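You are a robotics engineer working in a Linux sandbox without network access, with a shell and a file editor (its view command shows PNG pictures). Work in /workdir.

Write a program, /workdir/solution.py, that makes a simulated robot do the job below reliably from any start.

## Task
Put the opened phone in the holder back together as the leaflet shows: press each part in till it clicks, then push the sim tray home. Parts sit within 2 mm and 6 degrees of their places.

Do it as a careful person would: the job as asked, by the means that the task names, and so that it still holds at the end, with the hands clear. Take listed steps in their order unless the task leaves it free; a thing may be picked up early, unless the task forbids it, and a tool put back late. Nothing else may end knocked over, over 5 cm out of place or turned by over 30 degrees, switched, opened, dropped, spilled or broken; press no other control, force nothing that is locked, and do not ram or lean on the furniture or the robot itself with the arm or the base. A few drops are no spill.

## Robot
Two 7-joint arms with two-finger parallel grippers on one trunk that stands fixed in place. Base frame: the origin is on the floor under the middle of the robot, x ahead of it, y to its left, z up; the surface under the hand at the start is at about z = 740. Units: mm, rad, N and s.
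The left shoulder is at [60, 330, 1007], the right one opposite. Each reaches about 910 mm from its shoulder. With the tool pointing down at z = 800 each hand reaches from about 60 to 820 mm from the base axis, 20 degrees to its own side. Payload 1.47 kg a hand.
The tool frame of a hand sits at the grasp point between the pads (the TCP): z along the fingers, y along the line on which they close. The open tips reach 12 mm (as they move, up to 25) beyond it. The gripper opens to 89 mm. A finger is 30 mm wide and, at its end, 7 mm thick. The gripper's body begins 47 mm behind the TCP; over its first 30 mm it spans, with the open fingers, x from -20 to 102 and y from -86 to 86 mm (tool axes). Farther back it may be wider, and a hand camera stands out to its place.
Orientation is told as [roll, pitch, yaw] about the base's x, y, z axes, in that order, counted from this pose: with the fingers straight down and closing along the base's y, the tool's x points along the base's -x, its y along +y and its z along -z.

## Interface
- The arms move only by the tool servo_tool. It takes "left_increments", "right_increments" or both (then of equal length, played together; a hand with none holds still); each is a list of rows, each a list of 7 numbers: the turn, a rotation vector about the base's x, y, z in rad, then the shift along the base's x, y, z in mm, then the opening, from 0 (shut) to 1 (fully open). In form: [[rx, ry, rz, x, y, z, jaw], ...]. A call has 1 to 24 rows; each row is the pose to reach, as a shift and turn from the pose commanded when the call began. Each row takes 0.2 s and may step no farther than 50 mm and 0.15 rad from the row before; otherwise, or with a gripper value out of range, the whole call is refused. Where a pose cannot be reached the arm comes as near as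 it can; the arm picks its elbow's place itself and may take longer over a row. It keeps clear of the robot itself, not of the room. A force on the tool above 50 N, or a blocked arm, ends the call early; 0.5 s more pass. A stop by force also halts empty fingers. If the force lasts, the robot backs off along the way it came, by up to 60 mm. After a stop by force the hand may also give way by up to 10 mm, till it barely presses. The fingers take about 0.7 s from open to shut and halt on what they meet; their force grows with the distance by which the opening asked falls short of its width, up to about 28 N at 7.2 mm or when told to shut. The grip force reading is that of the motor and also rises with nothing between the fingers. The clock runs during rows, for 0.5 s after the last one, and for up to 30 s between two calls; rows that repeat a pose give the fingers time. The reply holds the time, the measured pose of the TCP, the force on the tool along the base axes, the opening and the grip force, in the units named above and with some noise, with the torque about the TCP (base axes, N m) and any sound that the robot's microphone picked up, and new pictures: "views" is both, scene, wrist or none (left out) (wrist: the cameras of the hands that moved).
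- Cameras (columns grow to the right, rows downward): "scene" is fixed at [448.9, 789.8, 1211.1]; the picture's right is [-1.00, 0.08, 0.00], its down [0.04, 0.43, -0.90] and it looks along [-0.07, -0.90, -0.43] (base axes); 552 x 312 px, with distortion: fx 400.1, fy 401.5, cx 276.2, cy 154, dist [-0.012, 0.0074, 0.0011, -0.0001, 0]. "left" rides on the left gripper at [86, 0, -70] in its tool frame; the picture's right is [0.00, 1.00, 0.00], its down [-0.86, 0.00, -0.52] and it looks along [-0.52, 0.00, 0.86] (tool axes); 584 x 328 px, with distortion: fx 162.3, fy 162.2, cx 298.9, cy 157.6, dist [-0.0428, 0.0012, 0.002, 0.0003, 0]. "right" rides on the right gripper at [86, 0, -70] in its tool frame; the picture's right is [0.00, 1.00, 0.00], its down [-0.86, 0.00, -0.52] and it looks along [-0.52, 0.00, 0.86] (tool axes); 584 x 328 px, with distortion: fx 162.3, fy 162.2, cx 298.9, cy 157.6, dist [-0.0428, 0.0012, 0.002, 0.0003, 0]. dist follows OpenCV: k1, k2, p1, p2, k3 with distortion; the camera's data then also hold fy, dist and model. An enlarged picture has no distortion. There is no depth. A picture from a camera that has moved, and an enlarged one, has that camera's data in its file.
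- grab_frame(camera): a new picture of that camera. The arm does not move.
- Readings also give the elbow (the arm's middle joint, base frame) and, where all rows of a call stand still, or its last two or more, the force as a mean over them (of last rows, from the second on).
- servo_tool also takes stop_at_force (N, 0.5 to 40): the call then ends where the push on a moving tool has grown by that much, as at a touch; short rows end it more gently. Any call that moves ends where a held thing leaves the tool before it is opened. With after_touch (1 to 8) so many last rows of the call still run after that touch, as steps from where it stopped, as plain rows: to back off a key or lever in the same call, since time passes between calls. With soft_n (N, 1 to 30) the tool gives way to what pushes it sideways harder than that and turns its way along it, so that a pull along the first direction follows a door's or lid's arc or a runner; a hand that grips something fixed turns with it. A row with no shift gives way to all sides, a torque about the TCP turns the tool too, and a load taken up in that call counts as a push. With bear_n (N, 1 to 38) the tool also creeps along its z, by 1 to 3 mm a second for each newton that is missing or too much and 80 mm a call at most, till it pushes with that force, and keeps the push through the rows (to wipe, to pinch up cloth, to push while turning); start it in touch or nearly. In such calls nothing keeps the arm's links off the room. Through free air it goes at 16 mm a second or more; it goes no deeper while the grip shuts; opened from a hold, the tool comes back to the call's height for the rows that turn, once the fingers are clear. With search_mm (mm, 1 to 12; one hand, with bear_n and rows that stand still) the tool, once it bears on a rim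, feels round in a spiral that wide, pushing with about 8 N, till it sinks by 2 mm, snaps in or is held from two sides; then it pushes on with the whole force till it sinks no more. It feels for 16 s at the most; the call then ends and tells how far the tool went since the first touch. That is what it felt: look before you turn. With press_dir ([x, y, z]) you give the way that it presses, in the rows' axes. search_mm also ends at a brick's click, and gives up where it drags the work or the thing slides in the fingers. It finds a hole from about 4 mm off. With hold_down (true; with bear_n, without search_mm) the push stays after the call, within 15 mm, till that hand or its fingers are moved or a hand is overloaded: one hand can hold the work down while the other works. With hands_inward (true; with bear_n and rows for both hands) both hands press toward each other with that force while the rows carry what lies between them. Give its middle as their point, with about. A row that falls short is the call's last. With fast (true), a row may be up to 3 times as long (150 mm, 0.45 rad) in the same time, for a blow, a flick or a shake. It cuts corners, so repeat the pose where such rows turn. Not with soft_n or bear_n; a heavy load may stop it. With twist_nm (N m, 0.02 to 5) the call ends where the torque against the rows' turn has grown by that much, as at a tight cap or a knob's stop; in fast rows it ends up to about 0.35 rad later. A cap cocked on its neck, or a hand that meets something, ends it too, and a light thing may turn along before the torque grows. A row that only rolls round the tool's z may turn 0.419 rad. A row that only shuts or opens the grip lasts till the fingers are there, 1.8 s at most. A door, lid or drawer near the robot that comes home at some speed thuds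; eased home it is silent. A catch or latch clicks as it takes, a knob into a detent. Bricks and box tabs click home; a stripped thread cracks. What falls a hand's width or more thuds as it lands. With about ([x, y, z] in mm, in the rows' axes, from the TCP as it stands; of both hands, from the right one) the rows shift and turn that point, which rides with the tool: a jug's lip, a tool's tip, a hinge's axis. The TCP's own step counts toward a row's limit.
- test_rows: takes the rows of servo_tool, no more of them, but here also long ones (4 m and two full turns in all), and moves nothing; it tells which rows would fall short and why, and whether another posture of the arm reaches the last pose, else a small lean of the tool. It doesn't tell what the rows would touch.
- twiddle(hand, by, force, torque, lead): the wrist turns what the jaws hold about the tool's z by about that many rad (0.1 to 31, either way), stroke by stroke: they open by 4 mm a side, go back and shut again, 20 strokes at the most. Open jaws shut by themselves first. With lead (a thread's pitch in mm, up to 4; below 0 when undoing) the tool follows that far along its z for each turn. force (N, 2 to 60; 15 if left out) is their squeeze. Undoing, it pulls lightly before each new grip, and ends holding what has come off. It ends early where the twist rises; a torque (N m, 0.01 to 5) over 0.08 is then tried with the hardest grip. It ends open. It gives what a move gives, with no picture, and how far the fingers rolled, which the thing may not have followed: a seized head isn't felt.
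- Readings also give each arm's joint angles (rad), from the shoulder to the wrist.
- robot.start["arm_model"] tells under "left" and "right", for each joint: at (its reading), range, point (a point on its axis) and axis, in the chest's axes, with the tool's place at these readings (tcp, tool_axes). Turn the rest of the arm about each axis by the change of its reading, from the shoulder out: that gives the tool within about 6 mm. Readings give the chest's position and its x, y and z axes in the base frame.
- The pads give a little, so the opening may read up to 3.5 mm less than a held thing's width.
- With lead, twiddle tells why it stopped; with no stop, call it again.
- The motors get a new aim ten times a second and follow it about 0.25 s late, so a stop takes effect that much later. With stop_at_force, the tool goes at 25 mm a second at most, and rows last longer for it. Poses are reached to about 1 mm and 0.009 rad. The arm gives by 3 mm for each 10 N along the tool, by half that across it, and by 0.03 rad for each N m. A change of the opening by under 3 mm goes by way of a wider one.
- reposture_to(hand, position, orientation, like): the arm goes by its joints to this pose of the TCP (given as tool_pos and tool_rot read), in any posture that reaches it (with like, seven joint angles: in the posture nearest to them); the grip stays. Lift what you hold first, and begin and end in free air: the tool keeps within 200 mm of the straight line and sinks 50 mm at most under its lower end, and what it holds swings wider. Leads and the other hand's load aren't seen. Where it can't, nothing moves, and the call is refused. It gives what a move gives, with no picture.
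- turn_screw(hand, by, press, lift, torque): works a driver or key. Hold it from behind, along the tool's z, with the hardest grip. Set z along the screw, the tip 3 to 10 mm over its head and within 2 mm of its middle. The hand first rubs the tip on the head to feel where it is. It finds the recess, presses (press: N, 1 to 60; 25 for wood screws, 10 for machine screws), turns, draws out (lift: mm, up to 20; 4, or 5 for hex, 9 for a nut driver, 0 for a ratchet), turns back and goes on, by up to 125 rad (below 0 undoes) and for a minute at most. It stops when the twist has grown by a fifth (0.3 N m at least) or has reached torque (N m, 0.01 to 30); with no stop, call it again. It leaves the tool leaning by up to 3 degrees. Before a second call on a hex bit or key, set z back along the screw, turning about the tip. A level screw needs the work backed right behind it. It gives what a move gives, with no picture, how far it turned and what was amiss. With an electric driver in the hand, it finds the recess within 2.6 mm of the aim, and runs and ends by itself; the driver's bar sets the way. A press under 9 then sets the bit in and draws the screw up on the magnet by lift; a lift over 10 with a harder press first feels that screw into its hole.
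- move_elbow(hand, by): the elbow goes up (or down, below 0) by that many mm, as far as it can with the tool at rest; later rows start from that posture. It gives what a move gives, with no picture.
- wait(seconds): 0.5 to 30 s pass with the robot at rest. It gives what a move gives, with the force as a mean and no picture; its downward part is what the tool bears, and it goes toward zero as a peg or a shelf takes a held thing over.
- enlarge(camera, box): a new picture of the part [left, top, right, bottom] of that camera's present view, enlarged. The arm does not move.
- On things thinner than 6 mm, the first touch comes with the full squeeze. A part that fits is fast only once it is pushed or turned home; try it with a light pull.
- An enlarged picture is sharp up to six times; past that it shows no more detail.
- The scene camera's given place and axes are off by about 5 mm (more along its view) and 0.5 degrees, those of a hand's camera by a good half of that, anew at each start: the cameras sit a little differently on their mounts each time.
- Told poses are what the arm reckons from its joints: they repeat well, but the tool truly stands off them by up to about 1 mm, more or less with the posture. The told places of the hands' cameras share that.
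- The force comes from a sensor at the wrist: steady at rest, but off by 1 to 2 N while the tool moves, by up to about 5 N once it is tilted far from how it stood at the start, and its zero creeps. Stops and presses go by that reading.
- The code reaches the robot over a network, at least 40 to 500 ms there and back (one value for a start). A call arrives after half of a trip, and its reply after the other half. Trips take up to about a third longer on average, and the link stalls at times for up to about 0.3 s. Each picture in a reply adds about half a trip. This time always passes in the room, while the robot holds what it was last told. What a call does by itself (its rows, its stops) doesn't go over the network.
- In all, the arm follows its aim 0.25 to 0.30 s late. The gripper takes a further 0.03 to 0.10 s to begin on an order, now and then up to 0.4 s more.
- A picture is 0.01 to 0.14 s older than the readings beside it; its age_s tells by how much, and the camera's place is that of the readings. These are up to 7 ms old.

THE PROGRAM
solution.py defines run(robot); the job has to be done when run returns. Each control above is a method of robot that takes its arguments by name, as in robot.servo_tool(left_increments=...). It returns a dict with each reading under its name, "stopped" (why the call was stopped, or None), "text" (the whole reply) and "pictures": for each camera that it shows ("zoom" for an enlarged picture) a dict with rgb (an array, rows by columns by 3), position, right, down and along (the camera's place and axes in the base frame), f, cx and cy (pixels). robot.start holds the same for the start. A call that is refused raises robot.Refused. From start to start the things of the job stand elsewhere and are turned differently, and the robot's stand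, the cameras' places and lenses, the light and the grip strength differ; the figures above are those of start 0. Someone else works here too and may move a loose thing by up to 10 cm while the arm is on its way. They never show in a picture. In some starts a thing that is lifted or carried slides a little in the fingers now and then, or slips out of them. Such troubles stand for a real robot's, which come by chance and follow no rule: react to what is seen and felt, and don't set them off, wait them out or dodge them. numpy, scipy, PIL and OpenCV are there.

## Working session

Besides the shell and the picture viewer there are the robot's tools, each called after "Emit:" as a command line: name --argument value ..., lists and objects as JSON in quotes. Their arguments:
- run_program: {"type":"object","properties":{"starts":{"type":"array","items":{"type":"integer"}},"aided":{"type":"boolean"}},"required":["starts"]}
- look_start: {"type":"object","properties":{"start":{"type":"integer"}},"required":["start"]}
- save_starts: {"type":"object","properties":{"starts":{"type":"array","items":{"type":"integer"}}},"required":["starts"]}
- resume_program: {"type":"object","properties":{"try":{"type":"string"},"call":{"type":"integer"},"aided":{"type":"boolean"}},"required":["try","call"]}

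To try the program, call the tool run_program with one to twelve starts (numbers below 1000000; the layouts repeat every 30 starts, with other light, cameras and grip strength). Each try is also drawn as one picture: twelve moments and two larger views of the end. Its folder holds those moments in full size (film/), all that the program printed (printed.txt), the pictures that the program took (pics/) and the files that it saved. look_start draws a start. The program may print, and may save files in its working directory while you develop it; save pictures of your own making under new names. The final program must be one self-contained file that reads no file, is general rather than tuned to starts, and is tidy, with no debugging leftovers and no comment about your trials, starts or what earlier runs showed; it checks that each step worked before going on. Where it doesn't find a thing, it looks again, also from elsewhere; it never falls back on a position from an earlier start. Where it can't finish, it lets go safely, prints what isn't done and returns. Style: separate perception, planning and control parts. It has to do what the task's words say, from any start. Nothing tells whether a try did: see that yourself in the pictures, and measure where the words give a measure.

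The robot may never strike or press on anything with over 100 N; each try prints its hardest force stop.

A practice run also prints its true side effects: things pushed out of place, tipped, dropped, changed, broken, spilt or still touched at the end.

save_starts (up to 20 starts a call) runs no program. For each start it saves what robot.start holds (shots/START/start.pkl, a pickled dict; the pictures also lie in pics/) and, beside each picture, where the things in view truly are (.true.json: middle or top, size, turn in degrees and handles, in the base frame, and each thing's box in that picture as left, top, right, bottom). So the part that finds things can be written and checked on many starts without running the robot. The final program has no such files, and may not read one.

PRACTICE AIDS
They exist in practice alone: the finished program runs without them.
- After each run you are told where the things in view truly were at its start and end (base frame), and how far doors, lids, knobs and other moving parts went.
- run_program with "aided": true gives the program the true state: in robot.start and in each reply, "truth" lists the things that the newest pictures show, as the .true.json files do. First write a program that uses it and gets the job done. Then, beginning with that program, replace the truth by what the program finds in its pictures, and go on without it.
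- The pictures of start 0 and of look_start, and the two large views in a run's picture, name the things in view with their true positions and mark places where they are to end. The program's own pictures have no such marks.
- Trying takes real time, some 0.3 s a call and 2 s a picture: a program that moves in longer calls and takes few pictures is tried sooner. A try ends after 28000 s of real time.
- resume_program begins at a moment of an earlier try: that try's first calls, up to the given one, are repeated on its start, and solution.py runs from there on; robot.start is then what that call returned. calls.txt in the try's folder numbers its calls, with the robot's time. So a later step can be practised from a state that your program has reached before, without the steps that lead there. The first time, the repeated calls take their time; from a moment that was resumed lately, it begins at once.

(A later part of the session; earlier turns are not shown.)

```bash
cd /workdir && cat src/h* src/e*
```

```text
# ---------------------------------------------------------------------------------------------------------------------
# Control
# ---------------------------------------------------------------------------------------------------------------------

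class Progress:
    """What both hands know: roughly where the phone is, what is in it, and how many clicks are still to be heard."""

    def __init__(self):
        self.phone, self.fitted = at(560, 0), []
        self.owed = self.pops = 0

    def hear(self, reply):
        sounds = " ".join(line for line in reply.get("text", "").splitlines() if line.startswith("heard"))
        if sounds:
            note("   !", sounds)
        self.pops += sounds.count("pop")
        self.owed += sounds.count("pop") - sounds.count("snap") - sounds.count("click")


class Arm:
    """One arm with its gripper and camera."""

    def __init__(self, robot, side, progress):
        self.robot, self.side, self.progress = robot, side, progress
        self.reach = Reach(robot.start, side)
        self.take(robot.start)
        self.aim, self.opening = self.pose, self.gap
        self.lens = View(robot.start["pictures"][side])
        self.eye, self.pictures = self.pose.inverse() * self.lens.told, 1
        self.mount, self.white = np.zeros(6), white_of(self.lens)

    def order(self, control, **arguments):
        try:
            reply = control(**arguments)
        except self.robot.Refused as refusal:
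            raise Trouble(f"the robot refused a move ({refusal})")
        self.progress.hear(reply)
        return reply

    def take(self, reply):
        self.reply = reply
        self.pose = at(*self.read("tool_pos"), *self.read("tool_rot")[::-1])

    def read(self, name):
        return np.array(self.reply[f"{self.side}_{name}"], float)

    @property
    def gap(self):
        return float(self.read("finger_gap"))

    @property
    def grips(self):
        return self.read("grip_force") > 1.5 and self.gap > 3

    @property
    def contorted(self):
        """Whether the shoulder has swung round or the wrist has flipped over."""
        joints = self.read("joint angles")
        return abs(joints[0]) > 2.2 or joints[5] < -1.1

    def holds(self, width):
        return self.grips and -2.5 < self.gap - width < 1.5

    def is_at(self, pose, distance):
        miss = pose.step_to(self.pose)
        return np.linalg.norm(miss[:3]) < distance and np.linalg.norm(miss[3:]) < 0.015 + distance / 150

    def play(self, poses, openings=None, **options):
        """Send poses as the rows of one call. Tells whether something stopped the hand."""
        rows = [[*Rotation.from_matrix(pose.axes @ self.aim.axes.T).as_rotvec().tolist(),
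                 *(pose.origin - self.aim.origin).tolist(), float(opening / OPEN)]
                for pose, opening in zip(poses, openings or [self.opening] * len(poses))]
        self.take(self.order(self.robot.servo_tool, **{f"{self.side}_increments": rows}, **options))
        stopped = self.reply["stopped"]
        if stopped and "stop_at_force" not in options or not stopped and not self.is_at(poses[-1], 8):
            note("   !", stopped, poses[-1].step_to(self.pose), self.gap, self.read("joint angles"))
        self.aim = poses[-1] if not stopped and self.is_at(poses[-1], 8) else self.pose
        if stopped and "left the tool" in stopped:
            raise Trouble("it left the fingers")
        return bool(stopped)

    def unwind(self, *poses):
        """Go by the joints into the plain posture with the elbow up, at the first of these poses to which a way leads."""
        reach = self.reach
        for pose in poses:
            like = [-reach.outward * reach.bearing(pose.origin), 0.4, 0, 1.9, 0, 1, reach.twist(pose) - np.pi]
            with suppress(Trouble):
                self.take(self.order(self.robot.reposture_to, hand=self.side, position=pose.origin.tolist(),
                                     orientation=Rotation.from_matrix(pose.axes).as_euler("xyz").tolist(),
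                                     like=[float(angle) for angle in like]))
                self.aim = self.pose
                return

    def path(self, start, goal, pace):
        """Poses from start to goal, at most `pace` mm apart, turning the way that the wrist allows."""
        def numbers(pose):
            lean = Rotation.from_matrix(pose.axes @ turn(-pose.yaw)).as_rotvec()
            return np.array([*pose.origin, self.reach.yaw(pose), *lean])

        first, last = numbers(start), numbers(goal)
        shift, swing, tilt = (np.linalg.norm(change) for change in np.split(last - first, [3, 4]))
        steps = np.linspace(first, last, int(max(shift / pace, (swing + tilt) / 0.13)) + 2)[1:]
        return [Frame(step[:3], Rotation.from_rotvec(step[4:]).as_matrix() @ turn(step[3])) for step in steps]

    def move(self, *goals, pace=40, opening=None, rest=1, **options):
        """Go through the goals in straight lines, as far as the arm follows. Tells whether something stopped it."""
        if opening is not None:
            self.opening = float(np.clip(opening, 0, OPEN))
        poses = [pose for start, goal in zip((self.aim, *goals), goals) for pose in self.path(start, goal, pace)]
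        poses += poses[-1:] * rest
        for rows in np.array_split(poses, (len(poses) - 1) // 22 + 1):
            stopped = self.play(list(rows), **options)
            if self.aim is not rows[-1]:
                break
        return stopped

    def travel(self, goal, floor, load, opening=None):
        """Go up till the hand and the points of its load are above the floor, then across, and down to the goal."""
        def clear(pose):
            return pose.raised(max(floor - pose.place(points)[:, 2].min(), 0))

        def glide(*goals, **options):
            if self.move(*goals, pace=pace, **options):
                raise Trouble("the hand met something on its way")

        def cross(**options):
            glide(*map(clear, [self.aim, *self.path(self.aim, goal, pace - 1)]), **options)

        points, pace = np.vstack([hand_points(0), *load]), 20 if load else 30
        if opening not in (None, self.opening) and not self.is_at(clear(self.pose), 5):
            glide(clear(self.aim), rest=0)
        cross(opening=opening)
        if not self.is_at(clear(goal), 6) or not load and self.contorted:
            note("* unwinding", self.read("joint angles"), clear(goal).step_to(self.pose))
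            glide(clear(self.aim).raised(40))
            self.unwind(clear(goal).raised(40), *(self.reach.upright(clear(end).raised(100).origin, end.yaw)
                                                  for end in (self.pose, goal)))
            cross()
        for _ in range(3):
            if self.is_at(goal, 1):
                return
            if not self.is_at(self.aim, 1):
                self.aim = self.pose
            glide(goal, **{"stop_at_force": 7} if goal.origin[2] < clear(goal).origin[2] - 12 else {})
        if not self.is_at(goal, 3):
            raise Trouble("the arm does not get there")

    def ease_fingers(self, opening):
        """Move the fingers slowly: shut at speed, they tip a thin part over."""
        openings = [*np.linspace(self.opening, opening, 13)[1:], opening, opening]
        self.opening = opening
        self.play([self.aim] * len(openings), openings)

    def feel(self, shift, force=2.0, pace=0.8):
        """Creep by the shift till the push has grown by the force. Tells whether it did."""
        return self.move(self.aim.shifted(shift), pace=pace, rest=0, stop_at_force=force)

    def settle(self, goal, tolerance, hop=(0, 0, 3)):
        """The arm lands with some scatter: hop off and land again till it is within the tolerances of the goal."""
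        aim = goal
        for _ in range(8):
            miss = self.pose.origin - goal.origin
            if np.all(abs(miss) <= tolerance):
                break
            aim = aim.shifted(-0.3 * miss)
            if self.move(aim.shifted(hop), aim, pace=4, stop_at_force=4):
                break

    def view(self, picture):
        """The camera's told place is steadier than the hand's, so each picture also tells where the hand is."""
        view = View(picture, self.mount, self.white)
        self.pictures += 1
        self.eye = self.eye.nudged(self.eye.step_to(self.pose.inverse() * view.told) / self.pictures)
        self.pose = view.told * self.eye.inverse()
        return view

    def look_around(self):
        return self.view(self.order(self.robot.grab_frame, camera=self.side)["pictures"][self.side])

    def look(self, pose, radius):
        """An enlarged picture of what lies within the radius of a pose."""
        return self.look_at(pose.place([radius * turn(angle)[:, 0] for angle in np.arange(8) * np.pi / 4]))

    def look_at(self, points, margin=0):
        """An enlarged picture of some points."""
        pixels = self.lens.project(points, (self.pose * self.eye).nudged(self.mount))
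        size = self.lens.size * np.clip(((np.ptp(pixels, axis=0) + 2 * margin) / self.lens.size).max(), 1 / 6, 1)
        corner = np.clip((pixels.min(0) + pixels.max(0) - size) / 2, 0, self.lens.size - size)
        box = [*corner.tolist(), *(corner + size).tolist()]
        return self.view(self.order(self.robot.enlarge, camera=self.side, box=box)["pictures"]["zoom"])


STEEP = 0.6  # the cosine of the tilt from which a face counts as steep


def tint(colours):
    """Colours without their brightness; dark ones count as nearly grey."""
    colours = np.asarray(colours, float)
    return (colours + 12) / (colours.sum(-1, keepdims=True) + 36)


def slab_at(slabs, points):
    """The uppermost slab at each point, or -1."""
    found = np.full(points.shape[:-1], -1)
    for i, s in enumerate(slabs):
        over = np.maximum(abs(points - [s.u, s.v]) - (np.array([s.length, s.width]) / 2 - s.corner), 0)
        found[np.hypot(over[..., 0], over[..., 1]) <= s.corner] = i
    return found


class Shape:
    """What a thing looks like: slabs with rounded corners, listed from the lowest up, and points along their edges."""

    def __init__(self, slabs):
        self.slabs = [Slab(*s) for s in slabs]
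        self.body, self.plain = self.slabs[0], False
        colours = np.array([s.colour for s in self.slabs], float)
        tables = []
        for i, slab in enumerate(self.slabs):
            points, normals = self.rim(slab, np.clip((slab.length + slab.width) / 30, 0.5, 2.5))
            inner, outer = (slab_at(self.slabs, points + side * normals) for side in (-0.2, 0.2))
            contrast = (colours[outer] - colours[i]) * (outer >= 0)[:, None]
            keep = (inner == i) & (outer < i) & ((outer < 0) | contrast.any(1))
            heights = np.tile([slab.bottom, slab.top], (len(points), 1))
            tables.append(np.column_stack([points, normals, heights, contrast])[keep])
        self.points, self.normals, self.heights, contrast = np.split(np.vstack(tables), [2, 4, 6], axis=1)
        self.contrast = contrast / np.maximum(np.linalg.norm(contrast, axis=1, keepdims=True), 1)
        self.radius, self.half = np.hypot(*self.points.T).max(), abs(self.points).max(0)
        spots = np.mgrid[-1:1:31j, -1:1:31j].reshape(2, -1).T * (self.half - 0.5)
        owner = slab_at(self.slabs, spots)
        self.spots = np.column_stack([spots, [self.slabs[i].top for i in owner]])[owner >= 0]
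        self.tints = tint(colours[owner[owner >= 0]])

    @staticmethod
    def rim(slab, spacing):
        """Points along a slab's outline and the outward normals there; sharp corners are left out."""
        half = np.array([slab.length, slab.width]) / 2 - slab.corner
        points, normals = [], []
        for quarter in range(4):
            normal = np.round(turn(quarter * QUARTER)[:2, 0])
            along = np.array([-normal[1], normal[0]])
            reach = abs(along) @ half
            count = int(round(2 * reach / spacing))
            for t in (np.arange(count) + 0.5) / max(count, 1) * 2 - 1:
                points.append(normal * (half + slab.corner) + along * t * max(reach - 0.2, 0))
                normals.append(normal)
            count = int(round(slab.corner * QUARTER / spacing)) if slab.corner > 0.9 else 0
            for angle in (quarter + (np.arange(count) + 0.5) / max(count, 1)) * QUARTER:
                normals.append(turn(angle)[:2, 0])
                points.append((normal + along) * half + slab.corner * normals[-1])
        return np.array(points) + [slab.u, slab.v], np.array(normals)

    @property
    def outline(self):
        return np.column_stack([self.points, self.heights[:, 1]])

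    def only(self, test):
        """The shape cut down to the points that pass a test."""
        shape, keep = copy.copy(self), test(self.outline)
        shape.spots, shape.tints = self.spots[test(self.spots)], self.tints[test(self.spots)]
        shape.points, shape.normals = self.points[keep], self.normals[keep]
        shape.heights, shape.contrast = self.heights[keep], self.contrast[keep]
        return shape

    def underside(self):
        """The shape seen from below, in its frame turned over about u. That face is plain, so its whole rim counts."""
        lowest = [s for s in self.slabs if s.bottom == self.body.bottom]
        back = Shape([s._replace(v=-s.v, bottom=-s.top, top=-s.bottom) for s in lowest])
        back.points, back.normals = np.tile(back.points, (2, 1)), np.tile(back.normals, (2, 1))
        back.contrast = np.tile(back.contrast, (2, 1))
        back.heights, back.plain = np.vstack([back.heights, back.heights[:, [1, 1]]]), True
        return back

    def edges(self, eye):
        """The edge points as seen from a point of the shape's frame: a slab's foot toward the eye, else its top."""
        facing = ((eye[:2] - self.points) * self.normals).sum(1) > 0
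        return np.column_stack([self.points, np.where(facing, *self.heights.T)])

    def likeness(self, view, pose):
        """The share of the shape's top that has its colours in the picture.

        A steep face gets little light. A plain back may also be dark grey, and where it is steep it mirrors the ground.
        """
        pixels, steep = view.project(pose.place(self.spots)), abs(pose.axes[2, 2]) < STEEP
        colours, shown = view.sample(pixels[None])[0], view.inside(pixels)
        alike = np.linalg.norm(tint(colours) - self.tints, axis=1) < (0.18 if steep else 0.1)
        dark = (np.linalg.norm(tint(colours) - tint(BLACK), axis=1) < 0.06) & (colours.mean(1) < 95)
        return (alike | (dark | steep) & self.plain)[shown].sum() / max(shown.sum(), 1)


class Trace:
    """The edges of a picture that lie within `reach` pixels of where a shape at a pose has its own."""

    def __init__(self, view, shape, pose, reach):
        points = shape.edges(pose.read(view.camera.origin))
        normals = np.column_stack([shape.normals, np.zeros(len(points))])
        pixels = view.project(pose.place(points))
        along = view.project(pose.place(points + 0.1 * np.cross([0, 0, 1], normals))) - pixels
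        along /= np.maximum(np.linalg.norm(along, axis=1, keepdims=True), 1e-9)
        across = np.stack([-along[:, 1], along[:, 0]], 1)
        across *= np.sign(((view.project(pose.place(points + 0.1 * normals)) - pixels) * across).sum(1, keepdims=True))
        steps = np.arange(-reach - 1, reach + 1.01, 0.5)
        lines = pixels[:, None] + steps[:, None] * across[:, None]
        profile = np.mean([view.sample(lines + side * along[:, None]) for side in (-1.2, 0, 1.2)], axis=0)
        change, steps = profile[:, 2:] - profile[:, :-2], steps[1:-1]
        strength = np.where(shape.contrast.any(1)[:, None], (change * shape.contrast[:, None]).sum(2),
                            np.linalg.norm(change, axis=2))
        middle = strength[:, 1:-1]
        peak = (middle >= strength[:, :-2]) & (middle > strength[:, 2:]) & (middle > 3)
        merit = np.sqrt(abs(middle)) * peak * np.exp(-0.5 * (steps[1:-1] / reach) ** 2)
        rows, edge = np.arange(len(pixels)), merit.argmax(1) + 1
        before, top, after = (strength[rows, edge + k] for k in (-1, 0, 1))
        offset = steps[edge] + np.clip((before - after) / np.minimum(before - 2 * top + after, -1e-6), -2, 2) / 4
        shown = view.inside(pixels, 3)
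        found = shown & peak.any(1)
        self.view, self.points, self.across = view, points[found], across[found]
        self.pixels = (pixels + offset[:, None] * across)[found]
        self.expected = max(shown.sum(), len(points) / 3)

    def errors(self, pose, camera=None):
        return ((self.view.project(pose.place(self.points), camera) - self.pixels) * self.across).sum(1)


Match = namedtuple("Match", "pose score colour")


def fit(views, shape, start, prior, freedom, reaches=(8, 5, 3, 3)):
    """Lay the shape's edges on those of the pictures, from the pose `start`.

    The pose is held to `prior` by the six spreads in `freedom`. The match tells the shares of edges and of colours
    that agree, in the picture where they are least.
    """
    def errors(step):
        pose = prior.nudged(step)
        return np.concatenate([trace.errors(pose) for trace in traces])

    step, freedom = prior.step_to(start), np.array(freedom, float)
    for reach in reaches:
        traces = [Trace(view, shape, prior.nudged(step), reach) for view in views]
        for _ in range(3):
            now = errors(step)
            slopes = np.stack([errors(step + d) - now for d in np.eye(6) * 1e-4], 1) * 1e4
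            weights = 150 / traces[0].expected / (1 + (now / (reach / 5)) ** 2)
            step -= np.linalg.solve(slopes.T * weights @ slopes + np.diag(freedom ** -2),
                                    slopes.T * weights @ now + step / freedom ** 2)
    pose = prior.nudged(step)
    return Match(pose, min((abs(trace.errors(pose)) < 1).sum() / trace.expected for trace in traces),
                 min(shape.likeness(view, pose) for view in views))


def best(matches):
    return max(matches, key=lambda match: match.score + match.colour / 2)


def convincing(match, score=0.6, colour=0.45):
    """Whether the edges and the colours agree; those of a steep face count for less."""
    return match.score > score and match.colour > (colour if abs(match.pose.axes[2, 2]) > STEEP else 0.35)


def search(view, shape, guess, radius, swing, count):
    """The likeliest poses of the shape within `radius` and `swing` of the guess, by how the edges run."""
    cell = max(shape.radius / 32, radius / 300, 0.3, 0.7 / view.scale(guess.origin))
    half, span = int(shape.radius / cell + 5 / cell) + 2, int(radius / cell) + 1
    level = shape.heights.mean()
    image, shown = view.plan(guess * at(z=level), span + half, cell)
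    image = np.sqrt(np.maximum(image, 0))
    dx, dy = (cv2.Sobel(image, cv2.CV_32F, *order) / 8 for order in ((1, 0), (0, 1)))
    xx, xy, yy = (dx * dx).sum(2), (dx * dy).sum(2), (dy * dy).sum(2)
    grain = np.stack([xx - yy, 2 * xy], -1) * (shown / (xx + yy + 0.1))[..., None].astype(np.float32)
    yaws = np.linspace(-swing, swing, 2 * int(np.ceil(swing * shape.radius / cell / 2.2)) + 1)
    scores = []
    for yaw in yaws:
        eye = (guess * at(yaw=yaw)).read(view.camera.origin)
        points = shape.edges(eye)
        points += (points - eye) * ((level - points[:, 2]) / (points[:, 2] - eye[2]))[:, None]
        column, row = np.clip(np.round((points @ turn(yaw).T)[:, :2] / cell).astype(int), -half, half).T + half
        angle = 2 * (np.arctan2(shape.normals[:, 1], shape.normals[:, 0]) + yaw)
        pattern = np.zeros((2 * half + 1, 2 * half + 1, 2), np.float32)
        np.add.at(pattern, (row, column), np.stack([np.cos(angle), np.sin(angle)], 1))
        scores.append(cv2.matchTemplate(grain, cv2.GaussianBlur(pattern, (0, 0), 0.7), cv2.TM_CCORR))
    scores, poses = np.array(scores), []
    for _ in range(count):
        index, row, column = np.unravel_index(scores.argmax(), scores.shape)
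        poses.append(guess * at((column - span) * cell, (row - span) * cell, 0, yaws[index]))
        scores[abs(wrap(yaws - yaws[index])) < 0.5, max(row - 4, 0):row + 5, max(column - 4, 0):column + 5] = -np.inf
    return poses
```

```bash
cd /workdir && ls runs | tail -14; cat part.sh; cat ed.py; cat devlib.py; cat tail_t.py tail_d.py; grep -n "left the tool" -B22 -A8 runs/055_start509/notes.txt | cut -c1-230 | tail -60
```

```text
054_start480
054_start510
055_start481
055_start483
055_start485
055_start487
055_start489
055_start492
055_start494
055_start496
055_start499
055_start502
055_start506
055_start509
awk -v p="===== $2" 'index($0,p)==1{on=1;print;next} /^=====/{on=0} on' runs/$1/notes.txt | grep -v "${3:-^inspect\|^felt\|^before}" | sed 's/  */ /g; s/; the commanded pose is now the measured one//' | cut -c1-${4:-110}
def sub(f,a,b,n=1):
    f=f if '/' in f or '.' in f else [x for x in __import__('glob').glob('src/*.py') if x[4]==f][0]
    s=open(f).read(); assert a in s,(f,a); open(f,'w').write(s.replace(a,b,n))
def cut(f,a,b,new):
    f=[x for x in __import__('glob').glob('src/*.py') if x[4]==f][0]; s=open(f).read()
    i=s.index(a); j=s.index(b,i) if b else len(s)
    open(f,'w').write(s[:i]+new+s[j:])
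import pickle
np.set_printoptions(precision=2,suppress=True,linewidth=170)
LOG=[]
def note(*w):
    out=[]; view=[x for x in w if isinstance(x,View)]; m=[x for x in w if isinstance(x,Match)]; fr=[x for x in w if isinstance(x,Frame)]
    for x in w:
        if isinstance(x,Match):
            d=fr[0].step_to(x.pose)*[1,1,1,57.3,57.3,57.3] if fr else np.r_[x.pose.origin,np.degrees(x.pose.yaw)]
            out.append('%s s%.2f c%.2f'%(np.round(d,1),x.score,x.colour))
        elif isinstance(x,Frame):
            if not m: out.append(str(np.r_[x.origin,np.degrees(x.yaw)]))
        elif isinstance(x,(View,dict)): pass
        elif isinstance(x,(float,np.floating)): out.append('%.2f'%x)
        else: out.append(str(x))
    if view:
        v=view[0]; fz=lambda f:(f.origin,f.axes)
        LOG.append(dict(tag=w[0],name=w[1],img=np.clip(v.image,0,255).astype(np.uint8),camera=fz(v.camera),focal=v.focal,centre=v.centre,dist=v.dist,pose=fz(m[0].pose) if m else None,guess=fz(fr[0]) if fr else None))
        LOG[-1].update(*[x for x in w if isinstance(x,dict)])
        with open('log.pkl','ab') as f: pickle.dump(LOG[-1],f)
        out.append('#%d'%(len(LOG)-1))
    print(*out)
RES=[]; _print=print; _f=open('notes.txt','w')
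def print(*a): _print(*a,file=_f); _f.flush()
def summary(): _print('FAILED',[r for r in RES if 'True' not in r])
TRUE={'main board':'green main board','large camera':'large silver camera','small camera':'small gold camera','earpiece':'black earpiece','vibration motor':'motor','charging board':'blue charging board','loudspeaker':'grey loudspeaker','battery':'silver phone battery','ribbon':'orange ribbon link','shield':'black board shield','cover':'teal back cover','sim tray':'loaded sim tray'}
def truth_of(h,part):
    r=h.arm.robot.grab_frame(camera=h.arm.side)
    return [{k:t[k] for k in ('centre','yaw','tilt','foot_top_z','size')} for t in r.get('truth',[]) if TRUE[part.name] in t['name']]
import time as _time
_T0=_time.time(); LIMIT=900
class TimeUp(BaseException): pass
_order=Arm.order
def _guarded(s,*a,**k):
    if _time.time()-_T0>LIMIT: raise TimeUp
    return _order(s,*a,**k)
Arm.order=_guarded
ONLY=None; DROPS={}; FLIP=[]; STOP=None
_Fitter=Fitter
class Fitter(_Fitter):
    def fit(s,part):
        if ONLY and part.name not in ONLY: return
        print('=====',part.name,'%.0f/%.0fs'%(s.arm.reply['clock'],_time.time()-_T0)); s.flip=part.name in FLIP
        try: super().fit(part); RES.append(part.name+':True')
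        except Trouble as t:
            print('TROUBLE',t); RES.append(part.name+':False'); note('* TRUTH',truth_of(s,part))
            if not ONLY: raise
    def hunt(s,point):
        try: p=super().hunt(point)
        except Trouble:
            s.overlook(); note('* TRUTH',truth_of(s,s.part),point); raise
        t=truth_of(s,s.part); c=p.place(box_points(s.shape).mean(0))
        note('* found',s.phone.read(c)+[0,0,PHONE_FLOOR],'tilt %.0f'%np.degrees(p.tilt),*(('err',np.round(c-t[0]['centre']),'true tilt',t[0]['tilt']) if t else ()),'%.0fs'%(_time.time()-_T0))
        return p
    def drop(s,f):
        a=s.arm; f,side=f if isinstance(f,tuple) else (f,0); r=s.mat*s.part.rest; e=s.seat
        now=a.aim*s.held; d=e.origin-r.origin; d[2]=0; d/=np.linalg.norm(d)
        P=at(*(r.origin+f*(e.origin-r.origin)+[side,0,0]),now.yaw+min(f,1)*wrap(e.yaw-now.yaw)*s.first)*now.levelled().inverse()*now
        s.first=0
        g=P*s.held.inverse()
        if not s.reach.allows(g): g=a.aim.shifted(P.origin-now.origin)
        g=g.raised(s.table+43-min(g.place(hand_points(0))[:,2].min(),(g*s.held).place(box_points(s.shape))[:,2].min()))
        s.go(g.shifted(-25*d)); w=a.gap+5; note('* DROP',f,side)
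        try: a.play([g.shifted(k*d) for k in (-20,0,20,30,30)],[a.opening,w,w,w,w])
        except Trouble: pass
        a.opening=w
        raise Trouble('dropped on purpose')
    def lift(s,grip,held):
        super().lift(grip,held); s.first=not grip.slack
        if DROPS.get(s.part.name): s.drop(DROPS[s.part.name].pop(0))
    def advance(s,pose,failures):
        if s.flip:
            s.flip=False; s.arm.move(s.arm.aim)
            fake=pose*at(z=s.shape.body.top)*OVER
            for _ in range(2):
                grip,_=([(g,None) for g in sorted(pinches_of(s.reach,s.relief(),s.part,fake),key=lambda g:laying(s.part,g.hand)[1])]+[(0,0)])[0]
                if not grip: raise TimeUp
                s.pick(fake,grip); s.lay_down(); fake=s.whereabouts
                if fake.tilt<1: break
            note('* FLIPPED'); s.whereabouts=fake.levelled(); return False
        return super().advance(pose,failures)
    def measure_phone(s):
        if not ONLY or any(p.side==s.arm.side and p.name in ONLY for p in PARTS): super().measure_phone()
_run=run
def run(robot):
    try: _run(robot)
    except TimeUp: RES.append('TIME UP')
    summary(); _print('real %.0f s'%(_time.time()-_T0))
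# random drops of all parts, some stood on edge or flipped first
import random
STAND=[]; PD=.6; _F3=Fitter
class Fitter(_F3):
    def fit(s,part):
        s.stand=part.name in STAND; super().fit(part)
    def advance(s,pose,failures):
        if s.stand:
            s.stand=False; fake=pose*at(z=s.shape.body.top)*OVER
            grips=sorted(pinches_of(s.reach,s.relief(),s.part,fake),key=lambda g:laying(s.part,g.hand)[1])
            if grips:
                s.pick(fake,grips[0]); s.lay_down(); note('* STOOD'); s.whereabouts=s.whereabouts.levelled().shifted([4,4,0]); raise Trouble('stood on purpose')
        return super().advance(pose,failures)
_run3=run
def run(robot):
    global ONLY
    rnd=random.Random(int(robot.start['pictures']['left']['rgb'].astype(int).sum()))
    ONLY=ONLY or [p.name for p in PARTS]
    if rnd.random()<.4: STAND.append(rnd.choice(['large camera','small camera','earpiece','loudspeaker']))
    if rnd.random()<.15: FLIP.append('ribbon')
    for p in PARTS:
        if p.name not in STAND+FLIP:
            DROPS[p.name]=[(round(rnd.uniform(.03,.97),2),round(rnd.uniform(-15,15))) for _ in range(1 if p in (MOTOR,RIBBON,COVER) else rnd.random()<PD)]
    _run3(robot)
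6-survey left mat [ 562.1  190.6  739.2 -152.9] s0.98 c0.75
7-inspect main board [-0.7  1.9  0.6  0.  -0.  -0.2] s0.86 c0.93 #0
8-felt 14.28 seen 14.77
9-overview main board #1
10-before grip main board [-0.1  0.1  0.  -0.  -0.  -0. ] s0.89 c0.92 #2
11-grip 33.20 7.4 4
12:   ! stopped in row 11 (left hand): the held thing left the tool; the commanded pose is now the measured one [133.69  21.43   9.21  -0.01  -0.     0.21] 30.00 [ 0.16  0.6   0.23  1.72 -0.09  0.8  -0.92]
13-RETRY it left the fingers
14-hunt main board #3
15-mat [-1.4 -0.9 -0.  -0.   0.   0.1] s1.00 c0.80
16-blot 1.26 [597.29 188.69 748.22]
17-suspect main board [599.  191.2 744.1  29.2] s0.94 c0.91 0.00 #4
18-confirm main board [ 0.5 -0.1 -0.4 -0.  -0.   0. ] s0.90 c0.91 #5
19-confirm main board [ 0.1 -0.1 -0.2 -0.  -0.   0. ] s0.91 c0.94 #6
20-* both main board [599.6 191.4 743.5  29.3] s0.90 c0.91 4.27 0.02
21-* found [-10.11 240.47   5.35] tilt 0 err [-0.  0. -0.] true tilt 0 76s
22-* pinch 24 48.00 [ 593.58  188.02  767.11 -150.7 ] to [657.56 -59.08 771.47   0.07]
23-before grip main board [ 0.7  0.1  0.  -0.   0.   0. ] s0.83 c0.78 #7
24-* pinch short by 2.98 slack 3.50
25-grip 44.30 6.9 48
26:   ! stopped in row 16 (left hand): the held thing left the tool; the commanded pose is now the measured one [-0.87  0.21  0.03  0.01  0.    0.  ] 42.40 [ 1.05  0.82 -0.55  1.67 -1.07  0.19  1.8 ]
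27-RETRY it left the fingers
28-hunt main board #8
29-mat [-0.9 -0.6 -0.  -0.   0.   0.1] s1.00 c0.83
30-blot 1.28 [671.04 -69.4  748.22]
31-suspect main board [657.7 -59.3 773.3  -1.7] s0.87 c0.92 0.01 #9
32-confirm main board [ 0.2 -0.8  0.6  0.  -0.   0.1] s0.81 c0.92 #10
33-confirm main board [ 0.5  0.4 -0.6 -0.   0.  -0.1] s0.86 c0.97 #11
34-* both main board [658.2 -60.1 773.7  -1.6] s0.77 c0.91 34.50 0.01
35-* found [ 48.17 -11.14  35.57] tilt 0 err [ 0. -0. -0.] true tilt 1 107s
36-* pinch 52 38.00 [656.   -60.06 798.14 178.36] to [657.56 -59.08 771.47   0.07]
37-before grip main board [ 0.6  1.3  0.   0.  -0.   0.2] s0.97 c0.91 #12
38-* pinch short by 0.26 slack 3.50
39-grip 46.70 13.0 38
40:   ! stopped in row 4 (left hand): the held thing left the tool; the commanded pose is now the measured one [ 10.37   2.08 -12.25   0.01   0.    -0.  ] 46.70 [ 1.01  0.83 -0.48  1.66 -0.38  0.21  1.09]
41-RETRY it left the fingers
42-* lay down [589.29 268.37 753.5    0.07] 0.00 0.00 hand [586.65 268.49 779.48 179.82] 38.09
43-   ! stopped in row 7 (left hand): the force on the tool passed its limit at 56 N (the readings are from after the stop); the commanded pose is now the measured one [-80.07 284.32   1.43   0.13   0.07   0.03] 43.20 [ 1.03  0.62
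44-hunt main board #13
45-mat [-0.9 -0.8 -0.  -0.   0.   0.1] s1.00 c0.83
46-blot 1.35 [646.92 -73.16 748.22]
47-blot 0.72 [576.56 -38.47 748.22]
48-suspect main board [654.3 -43.2 774.4  -7.2] s0.80 c0.93 0.02 #14
49-confirm main board [ 0.1 -0.1 -0.1 -0.   0.   0. ] s0.81 c0.92 #15
50-confirm main board [-0.4 -0.7  0.7  0.  -0.   0.3] s0.92 c0.96 #16
51-* both main board [654.1 -43.3 774.5  -6.8] s0.74 c0.92 35.31 0.04
52-* found [44.05  5.68 36.38] tilt 0 err [ 0.  1. -0.] true tilt 1 137s
53-* pinch 57 56.00 [655.49 -31.67 797.73  83.2 ] to [657.56 -59.08 771.47   0.07]
54-before grip main board [ 0.3 -0.2  0.  -0.   0.   0.2] s0.91 c0.82 #17
55-* pinch short by 1.27 slack 3.50
56-grip 32.70 8.4 56
57:   ! stopped in row 4 (left hand): the held thing left the tool; the commanded pose is now the measured one [ 0.71  2.23  8.99  0.06 -0.   -0.03] 29.20 [-0.22  1.1   0.83  1.45  0.41  0.67 -1.76]
58-RETRY it left the fingers
59-approach main board [-0.4 -3.6  1.8 -0.1  0.   0.2] s0.94 c1.00 [0.36 1.07 0.47] #18
60-in phone main board [-7.6 -3.6  0.1 -2.2  2.4  4.8] s0.29 c0.51 #19
61-hunt main board #20
62-mat [-1.1 -0.8 -0.  -0.   0.   0.1] s1.00 c0.82
63-blot 1.35 [649.44 -69.21 749.99]
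64-blot 0.67 [575.31 -43.26 749.99]
65-suspect main board [657.  -45.2 775.4  -7.1] s0.81 c0.93 0.01 #21
```

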